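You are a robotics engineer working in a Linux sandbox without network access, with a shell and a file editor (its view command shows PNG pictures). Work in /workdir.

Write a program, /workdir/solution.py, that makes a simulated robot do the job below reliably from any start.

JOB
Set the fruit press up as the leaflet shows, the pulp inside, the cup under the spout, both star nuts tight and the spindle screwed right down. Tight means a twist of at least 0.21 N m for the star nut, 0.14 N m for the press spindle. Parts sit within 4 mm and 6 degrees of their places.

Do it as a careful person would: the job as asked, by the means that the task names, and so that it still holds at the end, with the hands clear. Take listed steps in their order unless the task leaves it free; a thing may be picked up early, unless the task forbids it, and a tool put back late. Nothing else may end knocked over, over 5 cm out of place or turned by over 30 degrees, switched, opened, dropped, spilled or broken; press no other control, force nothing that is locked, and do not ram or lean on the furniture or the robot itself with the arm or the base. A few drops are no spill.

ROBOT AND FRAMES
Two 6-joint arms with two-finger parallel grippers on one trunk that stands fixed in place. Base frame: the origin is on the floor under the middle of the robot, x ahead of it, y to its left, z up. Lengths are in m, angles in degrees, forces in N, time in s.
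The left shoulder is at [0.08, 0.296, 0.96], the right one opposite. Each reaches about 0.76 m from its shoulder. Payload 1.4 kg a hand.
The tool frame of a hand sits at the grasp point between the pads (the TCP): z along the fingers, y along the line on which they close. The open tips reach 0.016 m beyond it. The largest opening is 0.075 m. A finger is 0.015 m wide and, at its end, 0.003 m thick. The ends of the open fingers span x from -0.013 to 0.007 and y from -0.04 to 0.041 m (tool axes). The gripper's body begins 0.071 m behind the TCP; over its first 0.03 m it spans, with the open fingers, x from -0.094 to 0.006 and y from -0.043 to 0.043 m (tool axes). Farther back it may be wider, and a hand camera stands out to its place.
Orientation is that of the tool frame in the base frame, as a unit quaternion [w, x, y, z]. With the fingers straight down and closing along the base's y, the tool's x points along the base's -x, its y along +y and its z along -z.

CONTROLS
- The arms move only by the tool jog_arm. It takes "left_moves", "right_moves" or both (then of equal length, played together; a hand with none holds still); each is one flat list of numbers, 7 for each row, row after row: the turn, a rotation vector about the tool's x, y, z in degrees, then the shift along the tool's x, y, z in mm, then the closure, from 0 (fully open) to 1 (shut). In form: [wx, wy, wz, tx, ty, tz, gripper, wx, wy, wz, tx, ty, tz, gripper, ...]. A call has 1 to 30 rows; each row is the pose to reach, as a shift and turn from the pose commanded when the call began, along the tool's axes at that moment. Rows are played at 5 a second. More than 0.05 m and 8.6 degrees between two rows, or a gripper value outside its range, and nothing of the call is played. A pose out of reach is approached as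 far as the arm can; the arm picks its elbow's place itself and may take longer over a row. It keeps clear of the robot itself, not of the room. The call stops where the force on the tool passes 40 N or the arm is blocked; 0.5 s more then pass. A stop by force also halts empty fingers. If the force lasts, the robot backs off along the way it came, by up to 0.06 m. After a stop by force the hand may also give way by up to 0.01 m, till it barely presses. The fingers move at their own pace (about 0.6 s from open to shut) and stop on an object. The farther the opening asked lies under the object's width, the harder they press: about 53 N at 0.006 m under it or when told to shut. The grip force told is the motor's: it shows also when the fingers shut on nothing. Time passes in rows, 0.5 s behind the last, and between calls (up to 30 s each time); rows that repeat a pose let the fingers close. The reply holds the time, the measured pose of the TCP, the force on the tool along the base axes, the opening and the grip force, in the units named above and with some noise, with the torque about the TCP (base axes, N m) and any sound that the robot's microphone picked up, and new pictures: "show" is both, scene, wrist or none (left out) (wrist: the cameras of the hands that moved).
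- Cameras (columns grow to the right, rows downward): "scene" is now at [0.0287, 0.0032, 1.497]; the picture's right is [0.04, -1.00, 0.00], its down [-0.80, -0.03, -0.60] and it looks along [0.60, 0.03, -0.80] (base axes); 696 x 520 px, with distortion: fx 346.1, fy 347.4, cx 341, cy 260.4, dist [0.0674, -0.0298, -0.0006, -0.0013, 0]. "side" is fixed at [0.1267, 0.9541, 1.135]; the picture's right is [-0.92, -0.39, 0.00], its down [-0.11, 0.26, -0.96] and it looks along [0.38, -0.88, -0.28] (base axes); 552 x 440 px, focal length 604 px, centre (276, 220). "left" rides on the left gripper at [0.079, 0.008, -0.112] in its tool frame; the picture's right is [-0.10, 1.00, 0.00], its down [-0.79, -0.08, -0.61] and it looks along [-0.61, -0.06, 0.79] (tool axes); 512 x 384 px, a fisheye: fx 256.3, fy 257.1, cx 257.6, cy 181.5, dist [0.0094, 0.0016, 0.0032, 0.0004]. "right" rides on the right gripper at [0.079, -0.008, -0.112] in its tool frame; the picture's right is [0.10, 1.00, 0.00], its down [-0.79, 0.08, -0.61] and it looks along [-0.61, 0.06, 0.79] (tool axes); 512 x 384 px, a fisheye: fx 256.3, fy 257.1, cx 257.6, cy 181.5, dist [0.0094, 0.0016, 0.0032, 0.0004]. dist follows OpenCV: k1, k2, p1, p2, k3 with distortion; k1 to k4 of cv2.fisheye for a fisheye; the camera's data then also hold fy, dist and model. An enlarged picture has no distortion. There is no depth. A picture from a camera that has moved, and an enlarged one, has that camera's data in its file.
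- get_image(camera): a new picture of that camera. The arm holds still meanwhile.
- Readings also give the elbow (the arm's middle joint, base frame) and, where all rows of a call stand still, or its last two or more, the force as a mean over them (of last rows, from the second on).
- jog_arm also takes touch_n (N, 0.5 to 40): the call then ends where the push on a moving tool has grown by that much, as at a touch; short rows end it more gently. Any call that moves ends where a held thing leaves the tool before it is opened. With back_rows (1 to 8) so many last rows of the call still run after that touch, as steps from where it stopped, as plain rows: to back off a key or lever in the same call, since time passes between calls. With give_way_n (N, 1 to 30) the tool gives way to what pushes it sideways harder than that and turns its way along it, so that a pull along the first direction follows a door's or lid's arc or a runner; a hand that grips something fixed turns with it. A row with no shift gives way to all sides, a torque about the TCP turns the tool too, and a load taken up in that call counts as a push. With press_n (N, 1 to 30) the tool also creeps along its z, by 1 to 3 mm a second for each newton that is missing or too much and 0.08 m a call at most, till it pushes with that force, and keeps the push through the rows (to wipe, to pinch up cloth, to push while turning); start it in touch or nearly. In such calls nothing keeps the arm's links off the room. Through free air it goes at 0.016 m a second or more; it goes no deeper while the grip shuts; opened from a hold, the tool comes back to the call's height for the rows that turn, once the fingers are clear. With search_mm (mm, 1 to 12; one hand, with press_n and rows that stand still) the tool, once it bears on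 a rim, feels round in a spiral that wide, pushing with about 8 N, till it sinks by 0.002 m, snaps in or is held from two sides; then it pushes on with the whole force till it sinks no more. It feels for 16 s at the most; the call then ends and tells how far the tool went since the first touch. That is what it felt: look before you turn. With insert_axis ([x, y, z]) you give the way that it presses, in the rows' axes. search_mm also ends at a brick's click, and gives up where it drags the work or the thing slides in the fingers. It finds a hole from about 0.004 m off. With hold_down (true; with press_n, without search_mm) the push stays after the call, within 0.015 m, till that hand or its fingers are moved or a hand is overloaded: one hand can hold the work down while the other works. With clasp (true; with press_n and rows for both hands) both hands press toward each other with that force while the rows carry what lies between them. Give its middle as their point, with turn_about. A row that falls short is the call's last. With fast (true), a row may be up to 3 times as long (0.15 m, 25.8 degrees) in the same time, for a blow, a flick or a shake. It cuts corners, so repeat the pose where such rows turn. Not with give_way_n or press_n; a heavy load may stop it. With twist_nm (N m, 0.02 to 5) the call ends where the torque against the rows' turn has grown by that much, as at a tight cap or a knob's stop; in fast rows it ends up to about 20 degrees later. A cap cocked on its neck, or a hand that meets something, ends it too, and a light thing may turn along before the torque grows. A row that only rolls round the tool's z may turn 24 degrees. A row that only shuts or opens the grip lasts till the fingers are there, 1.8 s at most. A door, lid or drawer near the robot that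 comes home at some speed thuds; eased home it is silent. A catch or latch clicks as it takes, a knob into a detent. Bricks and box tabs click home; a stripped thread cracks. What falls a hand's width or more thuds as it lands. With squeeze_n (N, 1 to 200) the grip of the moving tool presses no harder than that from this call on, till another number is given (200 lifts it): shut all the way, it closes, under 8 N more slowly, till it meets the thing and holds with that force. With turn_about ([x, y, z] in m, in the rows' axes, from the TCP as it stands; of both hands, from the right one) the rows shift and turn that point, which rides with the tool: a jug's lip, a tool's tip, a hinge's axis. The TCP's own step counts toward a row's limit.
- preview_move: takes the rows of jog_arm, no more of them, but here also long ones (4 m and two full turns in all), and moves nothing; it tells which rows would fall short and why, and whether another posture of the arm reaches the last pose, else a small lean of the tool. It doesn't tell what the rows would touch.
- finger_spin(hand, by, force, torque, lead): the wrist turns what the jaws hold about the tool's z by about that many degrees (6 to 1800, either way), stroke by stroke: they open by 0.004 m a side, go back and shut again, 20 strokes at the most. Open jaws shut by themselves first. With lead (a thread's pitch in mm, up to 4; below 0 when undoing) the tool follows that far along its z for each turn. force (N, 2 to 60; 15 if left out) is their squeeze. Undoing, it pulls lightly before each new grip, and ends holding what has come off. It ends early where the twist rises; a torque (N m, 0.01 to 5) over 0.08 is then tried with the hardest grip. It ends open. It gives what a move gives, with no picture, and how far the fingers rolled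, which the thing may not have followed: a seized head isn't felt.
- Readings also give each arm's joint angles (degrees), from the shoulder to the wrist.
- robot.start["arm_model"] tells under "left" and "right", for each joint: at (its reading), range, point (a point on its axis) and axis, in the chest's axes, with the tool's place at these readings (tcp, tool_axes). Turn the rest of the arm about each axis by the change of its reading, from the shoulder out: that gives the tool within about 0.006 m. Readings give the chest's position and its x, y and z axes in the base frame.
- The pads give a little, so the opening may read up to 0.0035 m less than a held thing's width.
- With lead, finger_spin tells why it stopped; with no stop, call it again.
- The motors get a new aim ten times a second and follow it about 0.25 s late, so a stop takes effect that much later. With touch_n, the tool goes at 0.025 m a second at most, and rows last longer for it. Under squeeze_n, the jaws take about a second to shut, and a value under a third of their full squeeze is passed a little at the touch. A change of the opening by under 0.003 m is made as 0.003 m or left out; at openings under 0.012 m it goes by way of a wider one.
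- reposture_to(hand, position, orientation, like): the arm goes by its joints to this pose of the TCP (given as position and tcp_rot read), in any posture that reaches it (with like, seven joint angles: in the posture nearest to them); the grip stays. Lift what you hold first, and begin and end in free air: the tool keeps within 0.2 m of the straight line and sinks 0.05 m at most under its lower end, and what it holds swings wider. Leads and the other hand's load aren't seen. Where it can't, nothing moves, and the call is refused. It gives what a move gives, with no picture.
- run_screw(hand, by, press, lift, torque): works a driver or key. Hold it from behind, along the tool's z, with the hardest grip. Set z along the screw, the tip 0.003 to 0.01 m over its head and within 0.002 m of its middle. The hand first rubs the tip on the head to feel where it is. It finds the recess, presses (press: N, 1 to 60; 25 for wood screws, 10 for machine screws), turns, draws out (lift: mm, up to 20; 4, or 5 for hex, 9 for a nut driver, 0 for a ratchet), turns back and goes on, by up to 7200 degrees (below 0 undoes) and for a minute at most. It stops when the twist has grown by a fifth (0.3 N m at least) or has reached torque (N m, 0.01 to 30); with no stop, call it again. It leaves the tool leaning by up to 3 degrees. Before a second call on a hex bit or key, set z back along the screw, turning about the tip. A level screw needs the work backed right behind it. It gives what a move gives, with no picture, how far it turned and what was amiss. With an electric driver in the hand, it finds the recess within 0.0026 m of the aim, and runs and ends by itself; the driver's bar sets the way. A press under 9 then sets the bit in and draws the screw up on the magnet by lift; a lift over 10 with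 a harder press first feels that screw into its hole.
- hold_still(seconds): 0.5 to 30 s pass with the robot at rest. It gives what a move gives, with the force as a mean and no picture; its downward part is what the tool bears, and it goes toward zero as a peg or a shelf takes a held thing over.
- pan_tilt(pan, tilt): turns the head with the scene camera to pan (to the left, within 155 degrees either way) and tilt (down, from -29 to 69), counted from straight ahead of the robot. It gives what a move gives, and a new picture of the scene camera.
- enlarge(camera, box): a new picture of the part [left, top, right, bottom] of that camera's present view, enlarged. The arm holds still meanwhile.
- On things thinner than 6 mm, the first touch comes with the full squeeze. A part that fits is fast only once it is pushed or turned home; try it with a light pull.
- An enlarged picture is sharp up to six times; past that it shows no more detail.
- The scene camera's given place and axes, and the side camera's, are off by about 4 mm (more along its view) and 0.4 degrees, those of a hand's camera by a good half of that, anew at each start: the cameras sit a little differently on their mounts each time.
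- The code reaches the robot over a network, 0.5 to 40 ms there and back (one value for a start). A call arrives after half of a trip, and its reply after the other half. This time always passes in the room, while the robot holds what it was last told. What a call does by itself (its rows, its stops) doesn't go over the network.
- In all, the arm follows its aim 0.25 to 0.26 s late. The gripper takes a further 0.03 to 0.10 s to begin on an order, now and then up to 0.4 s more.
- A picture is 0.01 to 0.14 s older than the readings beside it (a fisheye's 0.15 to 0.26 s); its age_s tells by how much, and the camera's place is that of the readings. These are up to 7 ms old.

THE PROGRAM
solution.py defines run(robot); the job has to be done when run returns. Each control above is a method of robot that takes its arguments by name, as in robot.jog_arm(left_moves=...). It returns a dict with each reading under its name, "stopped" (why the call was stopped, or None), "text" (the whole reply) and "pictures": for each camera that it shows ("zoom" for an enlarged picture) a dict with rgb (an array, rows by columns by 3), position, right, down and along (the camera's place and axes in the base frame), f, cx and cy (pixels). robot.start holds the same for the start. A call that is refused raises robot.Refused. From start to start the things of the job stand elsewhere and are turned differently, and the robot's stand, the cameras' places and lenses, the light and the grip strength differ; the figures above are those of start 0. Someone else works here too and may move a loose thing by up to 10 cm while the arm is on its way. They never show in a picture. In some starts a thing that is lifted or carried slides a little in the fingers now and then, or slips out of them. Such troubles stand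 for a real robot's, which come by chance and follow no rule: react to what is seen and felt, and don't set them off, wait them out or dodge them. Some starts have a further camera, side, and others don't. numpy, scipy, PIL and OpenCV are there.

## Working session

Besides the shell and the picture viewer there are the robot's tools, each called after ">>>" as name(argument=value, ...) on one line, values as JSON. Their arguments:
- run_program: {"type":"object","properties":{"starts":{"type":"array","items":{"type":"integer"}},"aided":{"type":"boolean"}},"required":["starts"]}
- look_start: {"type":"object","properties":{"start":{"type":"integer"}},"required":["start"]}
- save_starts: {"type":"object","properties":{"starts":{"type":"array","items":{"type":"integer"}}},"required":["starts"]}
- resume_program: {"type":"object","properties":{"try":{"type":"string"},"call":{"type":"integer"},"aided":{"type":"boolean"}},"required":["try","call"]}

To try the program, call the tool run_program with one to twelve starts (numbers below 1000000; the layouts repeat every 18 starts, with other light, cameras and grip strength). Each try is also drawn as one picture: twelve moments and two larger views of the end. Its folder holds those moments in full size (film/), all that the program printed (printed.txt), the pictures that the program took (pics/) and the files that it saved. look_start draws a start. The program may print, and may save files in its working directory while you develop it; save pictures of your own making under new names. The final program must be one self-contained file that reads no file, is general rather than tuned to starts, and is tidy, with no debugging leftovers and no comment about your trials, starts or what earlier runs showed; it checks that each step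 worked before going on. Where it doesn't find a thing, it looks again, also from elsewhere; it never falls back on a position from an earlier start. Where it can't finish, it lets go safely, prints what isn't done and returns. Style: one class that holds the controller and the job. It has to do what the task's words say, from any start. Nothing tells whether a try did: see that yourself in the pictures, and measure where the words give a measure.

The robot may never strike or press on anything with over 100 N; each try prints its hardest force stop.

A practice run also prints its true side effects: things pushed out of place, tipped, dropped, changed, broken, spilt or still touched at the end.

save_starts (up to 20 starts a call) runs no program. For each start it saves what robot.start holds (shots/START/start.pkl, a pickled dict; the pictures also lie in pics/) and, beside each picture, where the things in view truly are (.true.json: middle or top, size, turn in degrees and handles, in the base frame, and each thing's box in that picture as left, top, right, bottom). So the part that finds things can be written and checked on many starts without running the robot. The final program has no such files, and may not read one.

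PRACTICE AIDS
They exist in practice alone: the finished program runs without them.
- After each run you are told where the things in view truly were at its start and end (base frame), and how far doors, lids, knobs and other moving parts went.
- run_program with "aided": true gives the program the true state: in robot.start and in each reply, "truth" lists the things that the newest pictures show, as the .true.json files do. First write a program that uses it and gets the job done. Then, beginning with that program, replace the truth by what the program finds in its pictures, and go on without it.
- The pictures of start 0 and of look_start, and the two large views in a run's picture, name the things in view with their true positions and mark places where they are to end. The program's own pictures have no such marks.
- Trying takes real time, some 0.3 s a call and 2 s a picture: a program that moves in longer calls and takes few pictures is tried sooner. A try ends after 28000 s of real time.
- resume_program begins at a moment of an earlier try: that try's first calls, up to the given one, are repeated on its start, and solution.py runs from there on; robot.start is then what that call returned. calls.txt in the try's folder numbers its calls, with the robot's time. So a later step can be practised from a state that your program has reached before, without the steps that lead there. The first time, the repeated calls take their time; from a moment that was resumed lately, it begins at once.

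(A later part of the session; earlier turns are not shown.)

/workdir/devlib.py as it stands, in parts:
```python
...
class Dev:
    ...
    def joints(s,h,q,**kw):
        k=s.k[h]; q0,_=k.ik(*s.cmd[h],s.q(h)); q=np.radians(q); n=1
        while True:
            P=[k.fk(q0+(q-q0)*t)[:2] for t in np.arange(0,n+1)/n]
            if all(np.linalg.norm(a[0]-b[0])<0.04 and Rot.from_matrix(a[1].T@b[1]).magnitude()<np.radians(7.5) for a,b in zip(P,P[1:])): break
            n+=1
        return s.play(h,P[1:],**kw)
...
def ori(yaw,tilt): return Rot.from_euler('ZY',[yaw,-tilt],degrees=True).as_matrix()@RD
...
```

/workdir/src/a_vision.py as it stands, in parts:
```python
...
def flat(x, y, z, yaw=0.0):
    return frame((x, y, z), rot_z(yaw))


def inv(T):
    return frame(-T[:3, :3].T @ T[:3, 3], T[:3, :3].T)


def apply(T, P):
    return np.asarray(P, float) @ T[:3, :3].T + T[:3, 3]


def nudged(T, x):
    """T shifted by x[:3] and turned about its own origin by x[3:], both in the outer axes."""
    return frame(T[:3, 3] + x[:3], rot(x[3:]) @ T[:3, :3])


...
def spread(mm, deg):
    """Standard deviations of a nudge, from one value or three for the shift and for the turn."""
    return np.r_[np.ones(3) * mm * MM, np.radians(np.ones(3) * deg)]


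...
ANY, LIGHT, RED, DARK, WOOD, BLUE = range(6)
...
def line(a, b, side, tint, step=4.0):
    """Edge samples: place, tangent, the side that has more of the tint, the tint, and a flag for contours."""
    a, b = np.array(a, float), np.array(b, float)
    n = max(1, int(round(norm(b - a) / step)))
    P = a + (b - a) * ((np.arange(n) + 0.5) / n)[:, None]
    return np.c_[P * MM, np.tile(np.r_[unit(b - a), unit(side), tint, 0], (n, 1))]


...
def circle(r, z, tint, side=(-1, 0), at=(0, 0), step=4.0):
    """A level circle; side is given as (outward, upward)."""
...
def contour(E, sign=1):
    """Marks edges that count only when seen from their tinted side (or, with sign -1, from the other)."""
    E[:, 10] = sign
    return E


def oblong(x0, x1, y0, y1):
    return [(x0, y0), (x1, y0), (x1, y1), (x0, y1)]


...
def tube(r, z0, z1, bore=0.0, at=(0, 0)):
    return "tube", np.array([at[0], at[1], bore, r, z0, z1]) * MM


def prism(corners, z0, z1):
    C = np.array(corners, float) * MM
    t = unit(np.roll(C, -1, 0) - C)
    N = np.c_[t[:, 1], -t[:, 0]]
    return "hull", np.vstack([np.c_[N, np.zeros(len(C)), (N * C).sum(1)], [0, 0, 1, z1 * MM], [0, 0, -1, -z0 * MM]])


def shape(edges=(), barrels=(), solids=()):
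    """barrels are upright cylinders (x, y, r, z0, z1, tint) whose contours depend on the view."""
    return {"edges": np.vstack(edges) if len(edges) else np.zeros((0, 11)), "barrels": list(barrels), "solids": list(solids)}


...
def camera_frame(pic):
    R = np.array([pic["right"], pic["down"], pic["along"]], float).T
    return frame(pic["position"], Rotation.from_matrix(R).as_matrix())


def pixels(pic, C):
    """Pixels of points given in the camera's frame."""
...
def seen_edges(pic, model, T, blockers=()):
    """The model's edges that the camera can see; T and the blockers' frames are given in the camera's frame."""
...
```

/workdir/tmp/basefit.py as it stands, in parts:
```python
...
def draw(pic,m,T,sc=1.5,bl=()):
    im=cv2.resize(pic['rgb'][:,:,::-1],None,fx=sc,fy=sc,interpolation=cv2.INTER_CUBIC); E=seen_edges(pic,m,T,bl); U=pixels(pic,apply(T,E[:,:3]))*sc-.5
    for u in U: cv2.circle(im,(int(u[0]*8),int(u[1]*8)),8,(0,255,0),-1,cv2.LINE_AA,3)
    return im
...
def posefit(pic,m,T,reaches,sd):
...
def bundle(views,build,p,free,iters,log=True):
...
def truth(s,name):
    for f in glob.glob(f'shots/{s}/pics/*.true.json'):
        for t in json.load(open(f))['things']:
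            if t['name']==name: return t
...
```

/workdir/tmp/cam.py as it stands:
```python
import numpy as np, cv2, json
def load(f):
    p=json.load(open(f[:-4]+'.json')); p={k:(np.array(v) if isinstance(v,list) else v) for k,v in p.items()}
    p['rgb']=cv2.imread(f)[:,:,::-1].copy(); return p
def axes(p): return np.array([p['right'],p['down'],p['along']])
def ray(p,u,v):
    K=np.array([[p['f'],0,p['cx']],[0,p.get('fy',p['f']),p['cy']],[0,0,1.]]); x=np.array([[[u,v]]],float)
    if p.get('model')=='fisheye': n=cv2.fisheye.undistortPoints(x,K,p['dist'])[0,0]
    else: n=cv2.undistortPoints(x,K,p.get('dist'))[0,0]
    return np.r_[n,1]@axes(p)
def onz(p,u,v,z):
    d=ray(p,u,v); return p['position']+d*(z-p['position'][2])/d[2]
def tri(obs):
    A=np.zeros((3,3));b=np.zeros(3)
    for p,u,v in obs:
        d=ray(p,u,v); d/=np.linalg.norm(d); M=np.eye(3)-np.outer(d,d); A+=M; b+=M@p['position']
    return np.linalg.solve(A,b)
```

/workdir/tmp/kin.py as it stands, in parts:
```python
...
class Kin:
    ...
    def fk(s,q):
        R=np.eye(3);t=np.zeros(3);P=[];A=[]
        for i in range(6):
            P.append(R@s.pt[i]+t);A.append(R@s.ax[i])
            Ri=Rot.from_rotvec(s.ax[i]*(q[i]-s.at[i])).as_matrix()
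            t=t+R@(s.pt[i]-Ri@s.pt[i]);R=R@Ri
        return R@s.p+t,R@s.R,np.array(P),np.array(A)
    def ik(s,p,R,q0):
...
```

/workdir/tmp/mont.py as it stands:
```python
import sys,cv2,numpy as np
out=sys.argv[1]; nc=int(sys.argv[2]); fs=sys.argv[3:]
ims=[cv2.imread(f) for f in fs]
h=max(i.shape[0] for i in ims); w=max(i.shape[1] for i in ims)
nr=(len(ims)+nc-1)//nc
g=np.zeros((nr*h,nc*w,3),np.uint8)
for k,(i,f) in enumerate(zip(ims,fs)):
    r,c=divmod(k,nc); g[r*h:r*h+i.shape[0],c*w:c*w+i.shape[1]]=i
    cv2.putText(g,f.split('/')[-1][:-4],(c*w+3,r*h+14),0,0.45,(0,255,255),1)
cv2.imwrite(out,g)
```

View /workdir/tmp/m.png

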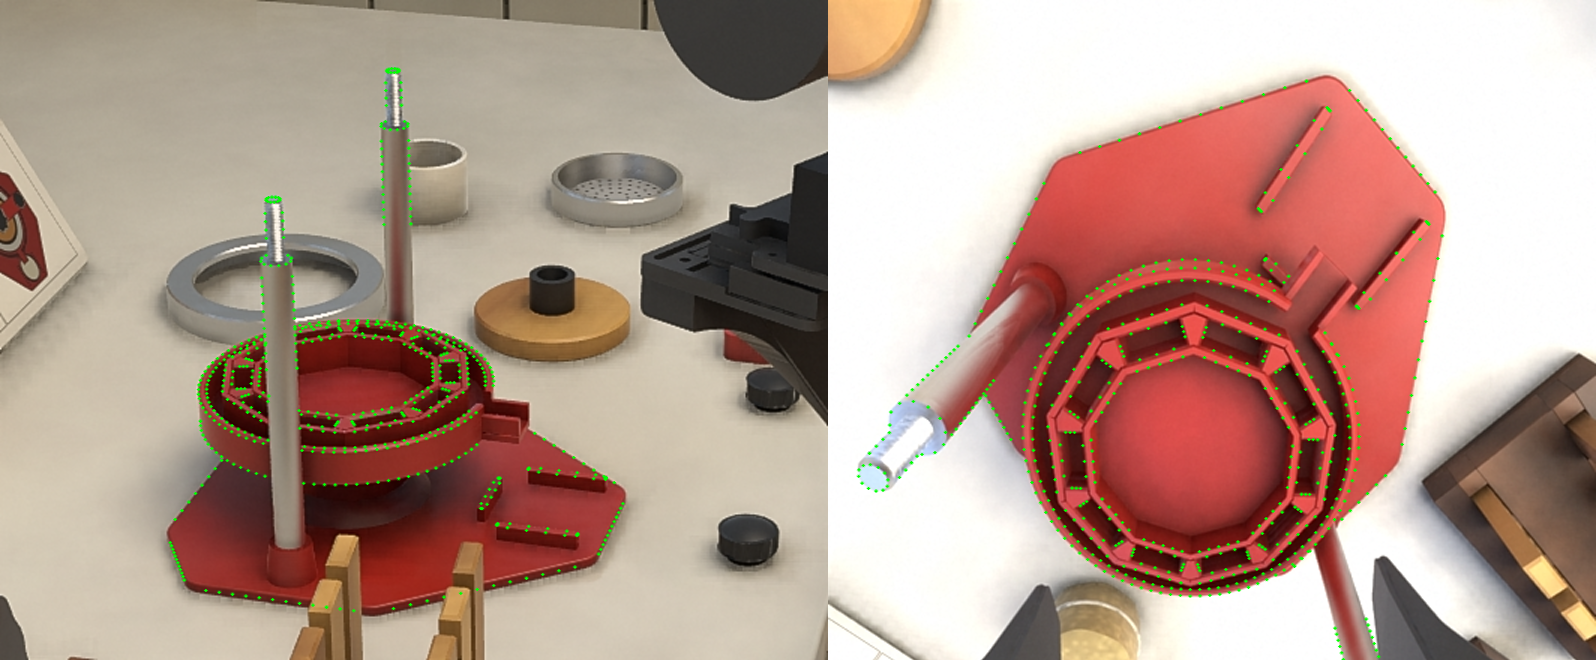

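```bash
cd /workdir; P=runs/007_start4/pics; python3 tmp/mont.py tmp/m.png 3 $P/046_zoom.png $P/051_zoom.png $P/055_zoom.png $P/060_zoom.png $P/064_zoom.png $P/050_right.png
```

```text
(no output)
```

View /workdir/tmp/m.png

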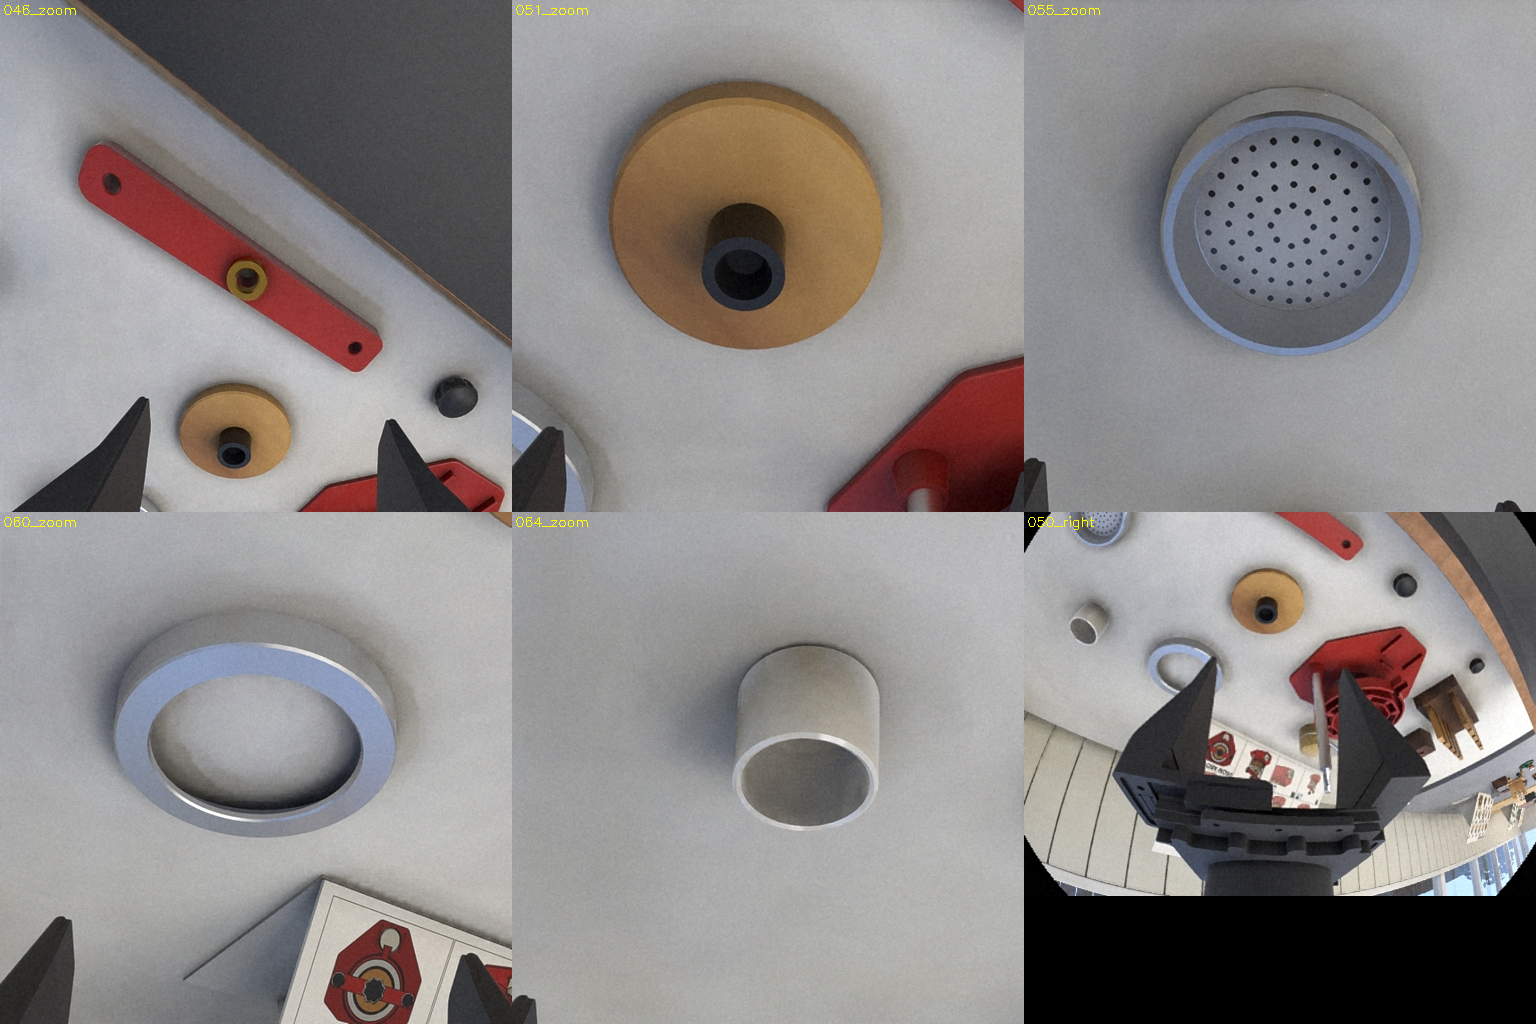

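```bash
cd /workdir
cat > tmp/partfit.py <<'E'
import sys; sys.path[:0]=['tmp','src']
from basefit import *
from cam import onz
Ci=lambda r,z,t,side=(-1,0),at=(0,0),n=48: circle(r,z,t,side,at,2*np.pi*r/(n+.5))
def o(p): return type('o',(),p)
def strainer(p):
    g=o(p); return shape([Ci(g.R,g.h,ANY),Ci(g.Ri,g.h,ANY),Ci(g.Rb,0,ANY),Ci(g.Rf,g.f,ANY)],[],[tube(g.R,0,g.h,g.Ri-.3),tube(g.R,0,g.f)])
def hoop(p):
    g=o(p); return shape([Ci(g.R,g.h,ANY),Ci(g.Ri,g.h,ANY),Ci(g.R,0,ANY),Ci(g.Ri,g.f,ANY)],[],[tube(g.R,0,g.h,g.R-4),tube(g.R,g.f,g.h,g.Ri)])
def plate(p):
    g=o(p); return shape([contour(Ci(g.R,g.t,WOOD)),contour(Ci(g.R,0,WOOD),-1),Ci(g.r,g.h,ANY,n=24),Ci(g.ri,g.h,ANY,n=24),Ci(g.r,g.t,DARK,n=24)],[(0,0,g.r,14,30,DARK)],[tube(g.R,0,g.t),tube(g.r,0,g.h)])
def beam(p):
    g=o(p); E=[]
    for z,sg in((g.t,1),(0,-1)):
        for s in(1,-1):
            E+=[contour(line((-90,s*g.W,z),(90,s*g.W,z),(0,-s,0),RED),sg),contour(line((s*g.L,-8,z),(s*g.L,8,z),(-s,0,0),RED,2),sg)]
    for s in(1,-1): E.append(Ci(g.hr,g.t,LIGHT,(1,0),(s*g.hx,0),16))
    E+=[Ci(g.r,g.h,WOOD,n=24),Ci(g.ri,g.h,WOOD,(1,0),n=24)]
    return shape(E,[],[prism(oblong(-g.L,g.L,-g.W,g.W),0,g.t),tube(g.r,0,g.h)])
def cup(p):
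    g=o(p); return shape([Ci(g.R,g.h,ANY),Ci(g.Ri,g.h,ANY),Ci(g.R,0,ANY)],[(0,0,g.R,4,36,ANY)],[tube(g.R,0,g.h,g.Ri),tube(g.R,0,3)])
def nut(p):
    g=o(p); return shape([contour(Ci(g.R,g.h,DARK)),contour(Ci(g.R,g.z0,DARK),-1),contour(Ci(g.r,0,DARK),-1)],[(0,0,g.R,8,16,DARK)],[tube(g.R,g.z0,g.h),tube(g.r,0,g.h)])
def parcel(p):
    g=o(p); return shape([contour(Ci(g.r,g.h,WOOD)),contour(Ci(g.r,0,WOOD),-1)],[(0,0,g.R,15,39,WOOD)],[tube(g.r,0,g.h)])
SH=dict(strainer=(strainer,dict(R=41.5,Ri=38.5,h=18,Rb=41,Rf=33,f=2),'strainer dish'),hoop=(hoop,dict(R=62.5,Ri=46,h=16,f=12),'top hoop'),plate=(plate,dict(R=44.5,t=12,r=11.5,ri=8,h=34),'pressing plate'),
 beam=(beam,dict(W=15,L=102,t=18,hr=4.7,hx=86,r=11,ri=6.3,h=24),'cross beam'),parcel=(parcel,dict(r=27,R=30,h=54),'apple pulp parcel'),cup=(cup,dict(R=25,Ri=22.5,h=42),None),nut=(nut,dict(R=15,h=18,z0=6,r=10),None))
close=dict(beam='046',plate='051',strainer='055',hoop='060',cup='064',nut='039')
out=[]
for name in sys.argv[1:]:
    build,p,tn=SH[name]; m=build(p); views=[]; L=[]
    if tn:
        for s in (0,4,9,12,15,11,3):
            t=truth(s,tn); W=flat(*t['centre'][:2],0.74,t['yaw']); Z=sorted(glob.glob(f'survey/{s}/*zoom.png'))
            L+=[(Z[1 if name=='parcel' else 2],W),(Z[3],W)]
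            if s==4 and name in close: L.append((f'runs/007_start4/pics/{close[name]}_zoom.png',W))
    else:
        for xy in {'cup':[(0.488,-0.315)],'nut':[(0.225,0.261),(0.224,0.028)]}[name]:
            W=flat(*xy,0.74); L+=[(f,W) for f in glob.glob('survey/4/*zoom.png')+[f'runs/007_start4/pics/{n}_zoom.png' for n in (close[name],'030','046')]]
    for f,W in L:
        pic=load(f); T0=inv(camera_frame(pic))@W; hand=pic['rgb'].shape[0]==512; sd=spread((20,20,6),3) if hand else spread(5,0.4); rng=np.random.default_rng(0)
        if len(seen_edges(pic,m,T0))<25: continue
        c=[posefit(pic,m,nudged(T0,rng.normal(size=6)*sd*.7*(k>0)),(20,12,8,5,4,3),sd) for k in range(30 if hand else 10)]
        T,q=max(c,key=lambda a:a[1])
        if q>0.5 or hand: views.append([pic,T,T0,sd]); print(f[-22:-9],round(q,2),end='; ')
    print(); bundle(views,build,p,list(p),(8,6,5,4,4,3,3,3,2,2,2,2)); m=build(p)
    for v in sorted(views,key=lambda v:-v[0]['f']/v[1][2,3])[:3]:
        u=pixels(v[0],apply(v[1],[0,0,0.012])); r=v[0]['f']/v[1][2,3]*{'beam':.11,'hoop':.075,'nut':.025}.get(name,.055); sc=130/r
        im=draw(v[0],m,v[1],sc); out.append(cv2.getRectSubPix(im,(260,260),tuple(u*sc)))
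out+=[out[0]*0]*(-len(out)%6)
cv2.imwrite('tmp/m.png',np.vstack([np.hstack(out[i:i+6]) for i in range(0,len(out),6)]))
E
python3 tmp/partfit.py strainer hoop plate beam parcel cup nut | grep '{'
```

```text
{'R': 40.6, 'Ri': 37.4, 'h': 18.1, 'Rb': 41.0, 'Rf': 31.9, 'f': 4.0}
{'R': 62.2, 'Ri': 47.0, 'h': 15.9, 'f': 12.5}
{'R': 43.2, 't': 13.1, 'r': 12.6, 'ri': 8.6, 'h': 33.1}
{'W': 14.5, 'L': 101.8, 't': 15.1, 'hr': 4.3, 'hx': 86.4, 'r': 12.1, 'ri': 6.1, 'h': 22.2}
{'r': 27.8, 'R': 29.2, 'h': 47.5}
{'R': 22.4, 'Ri': 22.3, 'h': 39.6}
{'R': 14.2, 'h': 14.6, 'z0': 2.8, 'r': 9.7}
```

View /workdir/tmp/m.png

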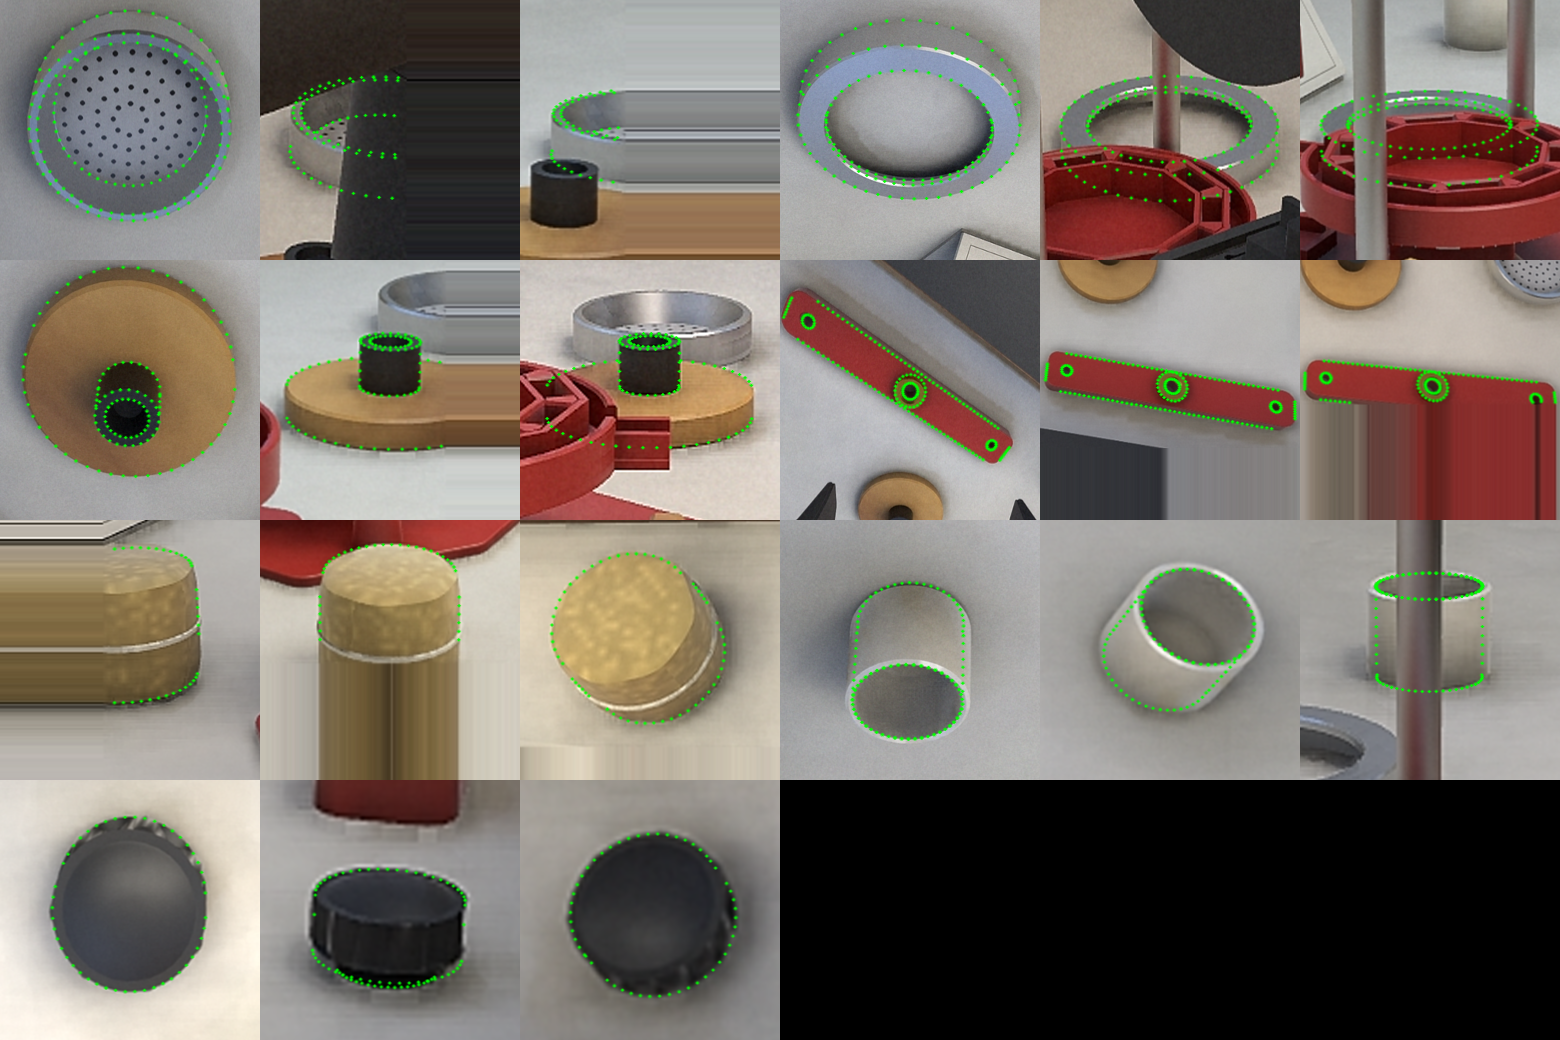

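```bash
cd /workdir
cat > solution.py <<'E'
import sys; sys.path.insert(0,'/workdir')
from devlib import *
def run(robot):
    d=Dev(robot); log=[]; rng=np.random.default_rng(1)
    t=[t for t in robot.start['truth'] if t['name']=='press base'][0]; a=np.radians(t['yaw']-90)
    B=np.array(t['centre'])-0.02*np.array([np.cos(a),np.sin(a),0]); B[2]=0.79
    park=[-60,-15,110,80,90,0]
    d.joints('right',park)
    for h in ('left','right'):
        n=0; k=d.k[h]
        while n<24:
            yaw=(-35 if h=='left' else 35)+rng.uniform(-100,100); R=ori(yaw,rng.uniform(-5,45))@Rot.from_euler('x',rng.uniform(-20,20),degrees=True).as_matrix()
            a=np.radians(rng.uniform(12,25)); p=B-R@(np.array([0.079,0,-0.112])+rng.uniform(.28,.38)*np.array([-np.sin(a),0,np.cos(a)]))
            q,e=k.ik(p,R,d.q(h))
            if e>1e-3 or p[2]<0.975 or p[0]<0.22 or (p+R@[0.079,0,-0.112])[2]<1.0 or np.min(np.minimum(q-k.rng[:,0],k.rng[:,1]-q))<0.06 or q[2]<0.45: continue
            q0=d.q(h)
            if min(k.fk(q0+(q-q0)*t)[0][2] for t in np.linspace(0,1,9))<0.972: continue
            n+=1; d.joints(h,np.degrees(q))
            for rep in range(2 if n%3==0 else 1):
                if rep:
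                    q0=q+np.radians(3)*np.sign(q-q0); d.joints(h,np.degrees(q0)); d.joints(h,np.degrees(q))
                d.last=robot.hold_still(seconds=0.5)
                r=robot.enlarge(camera=h,box=[137,0,377,180])
                log.append(dict(h=h,r={k:v for k,v in d.last.items() if k not in('pictures','truth')},cmd=d.cmd[h],q=q,q0=q0,pic=r['pictures']['zoom'],rep=rep))
        d.joints(h,park)
    pickle.dump((log,robot.start['arm_model']),open('log.pkl','wb'))
E
```

```text
(no output)
```

>>> run_program(starts=[12,8], aided=true)

```text
start 12: the simulator could not run this start; take another

start 8: the simulator could not run this start; take another
```

```bash
cd /workdir; ls runs; ls runs/008* 2>/dev/null | head; cat runs/008*/printed.txt 2>/dev/null | tail; ps aux | head -20; free -m
```

```text
002_start0
003_start0
004_start1
004_start13
004_start2
005_start0
005_start3
005_start4
005_start5
005_start6
005_start7
005_start8
005_start9
006_start10
006_start11
006_start12
006_start14
006_start15
006_start16
006_start17
007_start4
008_start12
008_start8
runs/008_start12:
pics
printed.txt
solution.py

runs/008_start8:
pics
printed.txt
solution.py
USER       PID %CPU %MEM    VSZ   RSS TTY      STAT START   TIME COMMAND
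root         1  0.2  0.3  64868 12756 ?        S<Ll  2026   1:10 /process_api --firecracker-init --addr 0.0.0.0:2024 --max-ws-buffer-size 32768 --block-local-connections --log-vsock-port 5002 --control-vsock-port 5001 --listen-vsock-port 2024 --tcp-readiness-only --auth-required
root         2  0.0  0.0      0     0 ?        S     2026   0:00 [kthreadd]
root         3  0.0  0.0      0     0 ?        S     2026   0:00 [pool_workqueue_release]
root         4  0.0  0.0      0     0 ?        I<    2026   0:00 [kworker/R-rcu_gp]
root         5  0.0  0.0      0     0 ?        I<    2026   0:00 [kworker/R-sync_wq]
root         6  0.0  0.0      0     0 ?        I<    2026   0:00 [kworker/R-kvfree_rcu_reclaim]
root         7  0.0  0.0      0     0 ?        I<    2026   0:00 [kworker/R-slub_flushwq]
root         8  0.0  0.0      0     0 ?        I<    2026   0:00 [kworker/R-netns]
root         9  0.0  0.0      0     0 ?        I     2026   0:03 [kworker/0:0-events]
root        10  0.0  0.0      0     0 ?        I<    2026   0:00 [kworker/0:0H-kblockd]
root        13  0.0  0.0      0     0 ?        I<    2026   0:00 [kworker/R-mm_percpu_wq]
root        14  0.0  0.0      0     0 ?        S     2026   0:00 [ksoftirqd/0]
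root        15  0.0  0.0      0     0 ?        I     2026   0:01 [rcu_preempt]
root        16  0.0  0.0      0     0 ?        S     2026   0:00 [rcu_exp_par_gp_kthread_worker/0]
root        17  0.0  0.0      0     0 ?        S     2026   0:00 [rcu_exp_gp_kthread_worker]
root        18  0.0  0.0      0     0 ?        S     2026   0:00 [migration/0]
root        19  0.0  0.0      0     0 ?        I<    2026   0:00 [kworker/R-vmap_drain]
root        20  0.0  0.0      0     0 ?        I<    2026   0:00 [kworker/R-vmap_drain_helpers]
root        21  0.0  0.0      0     0 ?        S     2026   0:00 [cpuhp/0]
               total        used        free      shared  buff/cache   available
Mem:            3984         208        3874          13          50        3776
Swap:              0           0           0
```

```bash
cd /workdir; for s in 12 8; do ls -la --time-style=full-iso runs/008_start$s/pics/*.png | awk '{print $7,$9}' | tail -3; ls runs/008_start$s/pics/*.png | wc -l; done; cat runs/008_start12/pics/$(ls runs/008_start12/pics | grep json | tail -1); echo; cat runs/008_start8/pics/$(ls runs/008_start8/pics | grep json | tail -1)
python3 - <<'E'
import json,glob,numpy as np
for s,off in((12,8),(8,8)):
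    f=sorted(glob.glob(f'/workdir/runs/008_start{s}/pics/*zoom.json'))
    if not f: continue
    p=json.load(open(f[-1])); A=np.array([p['right'],p['down'],p['along']])
    for sg in (1,-1):
        B=np.array([[-.1*sg,1,0],[-.79,-.08*sg,-.61],[-.61,-.06*sg,.79]]); R=A.T@np.linalg.inv(B.T)
        print(s,len(f),'tcp',(np.array(p['position'])-R@[0.079,0.008*sg,-0.112]).round(4))
E
```

```text
00:00:00.000000000 runs/008_start12/pics/068_zoom.png
00:00:00.000000000 runs/008_start12/pics/072_zoom.png
00:00:00.000000000 runs/008_start12/pics/076_zoom.png
24
00:00:00.000000000 runs/008_start8/pics/152_zoom.png
00:00:00.000000000 runs/008_start8/pics/156_zoom.png
00:00:00.000000000 runs/008_start8/pics/159_zoom.png
46
{"position": [0.252, -0.0025, 1.0479], "right": [0.2524, 0.9029, 0.3479], "down": [0.4525, -0.428, 0.7823], "along": [0.8553, -0.0401, -0.5166], "f": 415.2, "cx": 257.4, "cy": 450.2, "age_s": 0.169}
{"position": [0.4029, -0.1298, 1.0637], "right": [-0.9082, -0.288, -0.3039], "down": [-0.4187, 0.6147, 0.6686], "along": [-0.0057, 0.7343, -0.6788], "f": 415.2, "cx": 257.4, "cy": 450.2, "age_s": 0.175}12 20 tcp [ 0.3666 -0.0057  0.9723]
12 20 tcp [ 0.3667 -0.0053  0.9725]
8 42 tcp [ 0.4048 -0.0326  0.9667]
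8 42 tcp [ 0.4044 -0.0328  0.9665]
```

```bash
cd /workdir
cat >> devlib.py <<'E'
def watchdog(sec):
    import faulthandler
    faulthandler.dump_traceback_later(sec,exit=True,file=open('watchdog.txt','w'))
E
python3 - <<'E'
s=open('/workdir/solution.py').read()
s=s.replace("    d=Dev(robot);","    watchdog(600); d=Dev(robot);")
s=s.replace("        while n<24:\n","        for _ in range(3000):\n            if n>=24: break\n")
s=s.replace("np.linspace(0,1,9))<0.972","np.linspace(0.2,1,9))<0.972").replace("p[2]<0.975","p[2]<0.98")
open('/workdir/solution.py','w').write(s)
E
cat solution.py | head -16
```

```text
import sys; sys.path.insert(0,'/workdir')
from devlib import *
def run(robot):
    watchdog(600); d=Dev(robot); log=[]; rng=np.random.default_rng(1)
    t=[t for t in robot.start['truth'] if t['name']=='press base'][0]; a=np.radians(t['yaw']-90)
    B=np.array(t['centre'])-0.02*np.array([np.cos(a),np.sin(a),0]); B[2]=0.79
    park=[-60,-15,110,80,90,0]
    d.joints('right',park)
    for h in ('left','right'):
        n=0; k=d.k[h]
        for _ in range(3000):
            if n>=24: break
            yaw=(-35 if h=='left' else 35)+rng.uniform(-100,100); R=ori(yaw,rng.uniform(-5,45))@Rot.from_euler('x',rng.uniform(-20,20),degrees=True).as_matrix()
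            a=np.radians(rng.uniform(12,25)); p=B-R@(np.array([0.079,0,-0.112])+rng.uniform(.28,.38)*np.array([-np.sin(a),0,np.cos(a)]))
            q,e=k.ik(p,R,d.q(h))
            if e>1e-3 or p[2]<0.98 or p[0]<0.22 or (p+R@[0.079,0,-0.112])[2]<1.0 or np.min(np.minimum(q-k.rng[:,0],k.rng[:,1]-q))<0.06 or q[2]<0.45: continue
```

>>> run_program(starts=[12,8], aided=true)

```text
start 12: the program ran to its end; ended at 221 s after 211 calls; force stops 0; side effects: none; picture: runs/009_start12/film.png
truly, at the start (base frame, m): press base middle [0.428, 0.038, 0.838], turned -89.0 degrees; oak stave middle [0.306, 0.35, 0.791], turned -87.0 degrees; oak stave middle [0.307, 0.314, 0.791], turned -87.0 degrees; oak stave middle [0.309, 0.278, 0.791], turned -87.0 degrees; oak stave middle [0.311, 0.242, 0.791], turned -87.0 degrees; oak stave middle [0.313, 0.206, 0.791], turned -87.0 degrees; oak stave middle [0.358, 0.353, 0.791], turned -87.0 degrees; oak stave middle [0.359, 0.317, 0.791], turned -87.0 degrees; oak stave middle [0.361, 0.281, 0.791], turned -87.0 degrees; oak stave middle [0.363, 0.245, 0.791], turned -87.0 degrees; oak stave middle [0.364, 0.209, 0.791], turned -87.0 degrees; strainer dish middle [0.357, -0.321, 0.749], turned 106.0 degrees; apple pulp parcel middle [0.458, 0.226, 0.767], turned -105.0 degrees; top hoop middle [0.501, -0.152, 0.748], turned -96.0 degrees; pressing plate middle [0.345, -0.155, 0.757], turned -96.0 degrees; cross beam middle [0.23, -0.214, 0.752], turned 87.0 degrees
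truly, at the end (base frame, m): press base middle [0.428, 0.038, 0.838], turned -89.0 degrees; oak stave middle [0.306, 0.35, 0.791], turned -87.0 degrees; oak stave middle [0.307, 0.314, 0.791], turned -87.0 degrees; oak stave middle [0.309, 0.278, 0.791], turned -87.0 degrees; oak stave middle [0.311, 0.242, 0.791], turned -87.0 degrees; oak stave middle [0.313, 0.206, 0.791], turned -87.0 degrees; oak stave middle [0.358, 0.353, 0.791], turned -87.0 degrees; oak stave middle [0.359, 0.317, 0.791], turned -87.0 degrees; oak stave middle [0.361, 0.281, 0.791], turned -87.0 degrees; oak stave middle [0.363, 0.245, 0.791], turned -87.0 degrees; oak stave middle [0.364, 0.209, 0.791], turned -87.0 degrees; strainer dish middle [0.357, -0.321, 0.749], turned 106.0 degrees; apple pulp parcel middle [0.458, 0.226, 0.767], turned -105.0 degrees; top hoop middle [0.501, -0.152, 0.748], turned -96.0 degrees; pressing plate middle [0.345, -0.155, 0.757], turned -96.0 degrees; cross beam middle [0.23, -0.214, 0.752], turned 87.0 degrees

start 8: the program ran to its end; ended at 232 s after 211 calls; force stops 0; side effects: none; picture: runs/009_start8/film.png
truly, at the start (base frame, m): press base middle [0.437, 0.013, 0.838], turned -89.0 degrees; oak stave middle [0.332, 0.353, 0.791], turned -95.0 degrees; oak stave middle [0.329, 0.317, 0.791], turned -95.0 degrees; oak stave middle [0.326, 0.281, 0.791], turned -95.0 degrees; oak stave middle [0.323, 0.245, 0.791], turned -95.0 degrees; oak stave middle [0.32, 0.21, 0.791], turned -95.0 degrees; oak stave middle [0.384, 0.349, 0.791], turned -95.0 degrees; oak stave middle [0.381, 0.313, 0.791], turned -95.0 degrees; oak stave middle [0.378, 0.277, 0.791], turned -95.0 degrees; oak stave middle [0.375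, 0.241, 0.791], turned -95.0 degrees; oak stave middle [0.372, 0.205, 0.791], turned -95.0 degrees; strainer dish middle [0.43, -0.37, 0.749], turned 176.0 degrees; apple pulp parcel middle [0.616, 0.097, 0.767], turned -79.0 degrees; top hoop middle [0.554, -0.206, 0.748], turned -86.0 degrees; pressing plate middle [0.409, -0.186, 0.757], turned -98.0 degrees; cross beam middle [0.314, -0.262, 0.752], turned -86.0 degrees
truly, at the end (base frame, m): press base middle [0.437, 0.013, 0.838], turned -89.0 degrees; oak stave middle [0.332, 0.353, 0.791], turned -95.0 degrees; oak stave middle [0.329, 0.317, 0.791], turned -95.0 degrees; oak stave middle [0.326, 0.281, 0.791], turned -95.0 degrees; oak stave middle [0.323, 0.245, 0.791], turned -95.0 degrees; oak stave middle [0.32, 0.21, 0.791], turned -95.0 degrees; oak stave middle [0.384, 0.349, 0.791], turned -95.0 degrees; oak stave middle [0.381, 0.313, 0.791], turned -95.0 degrees; oak stave middle [0.378, 0.277, 0.791], turned -95.0 degrees; oak stave middle [0.375, 0.241, 0.791], turned -95.0 degrees; oak stave middle [0.372, 0.205, 0.791], turned -95.0 degrees; strainer dish middle [0.43, -0.37, 0.749], turned 176.0 degrees; apple pulp parcel middle [0.616, 0.097, 0.767], turned -79.0 degrees; top hoop middle [0.554, -0.206, 0.748], turned -86.0 degrees; pressing plate middle [0.409, -0.186, 0.757], turned -98.0 degrees; cross beam middle [0.314, -0.262, 0.752], turned -86.0 degrees
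```

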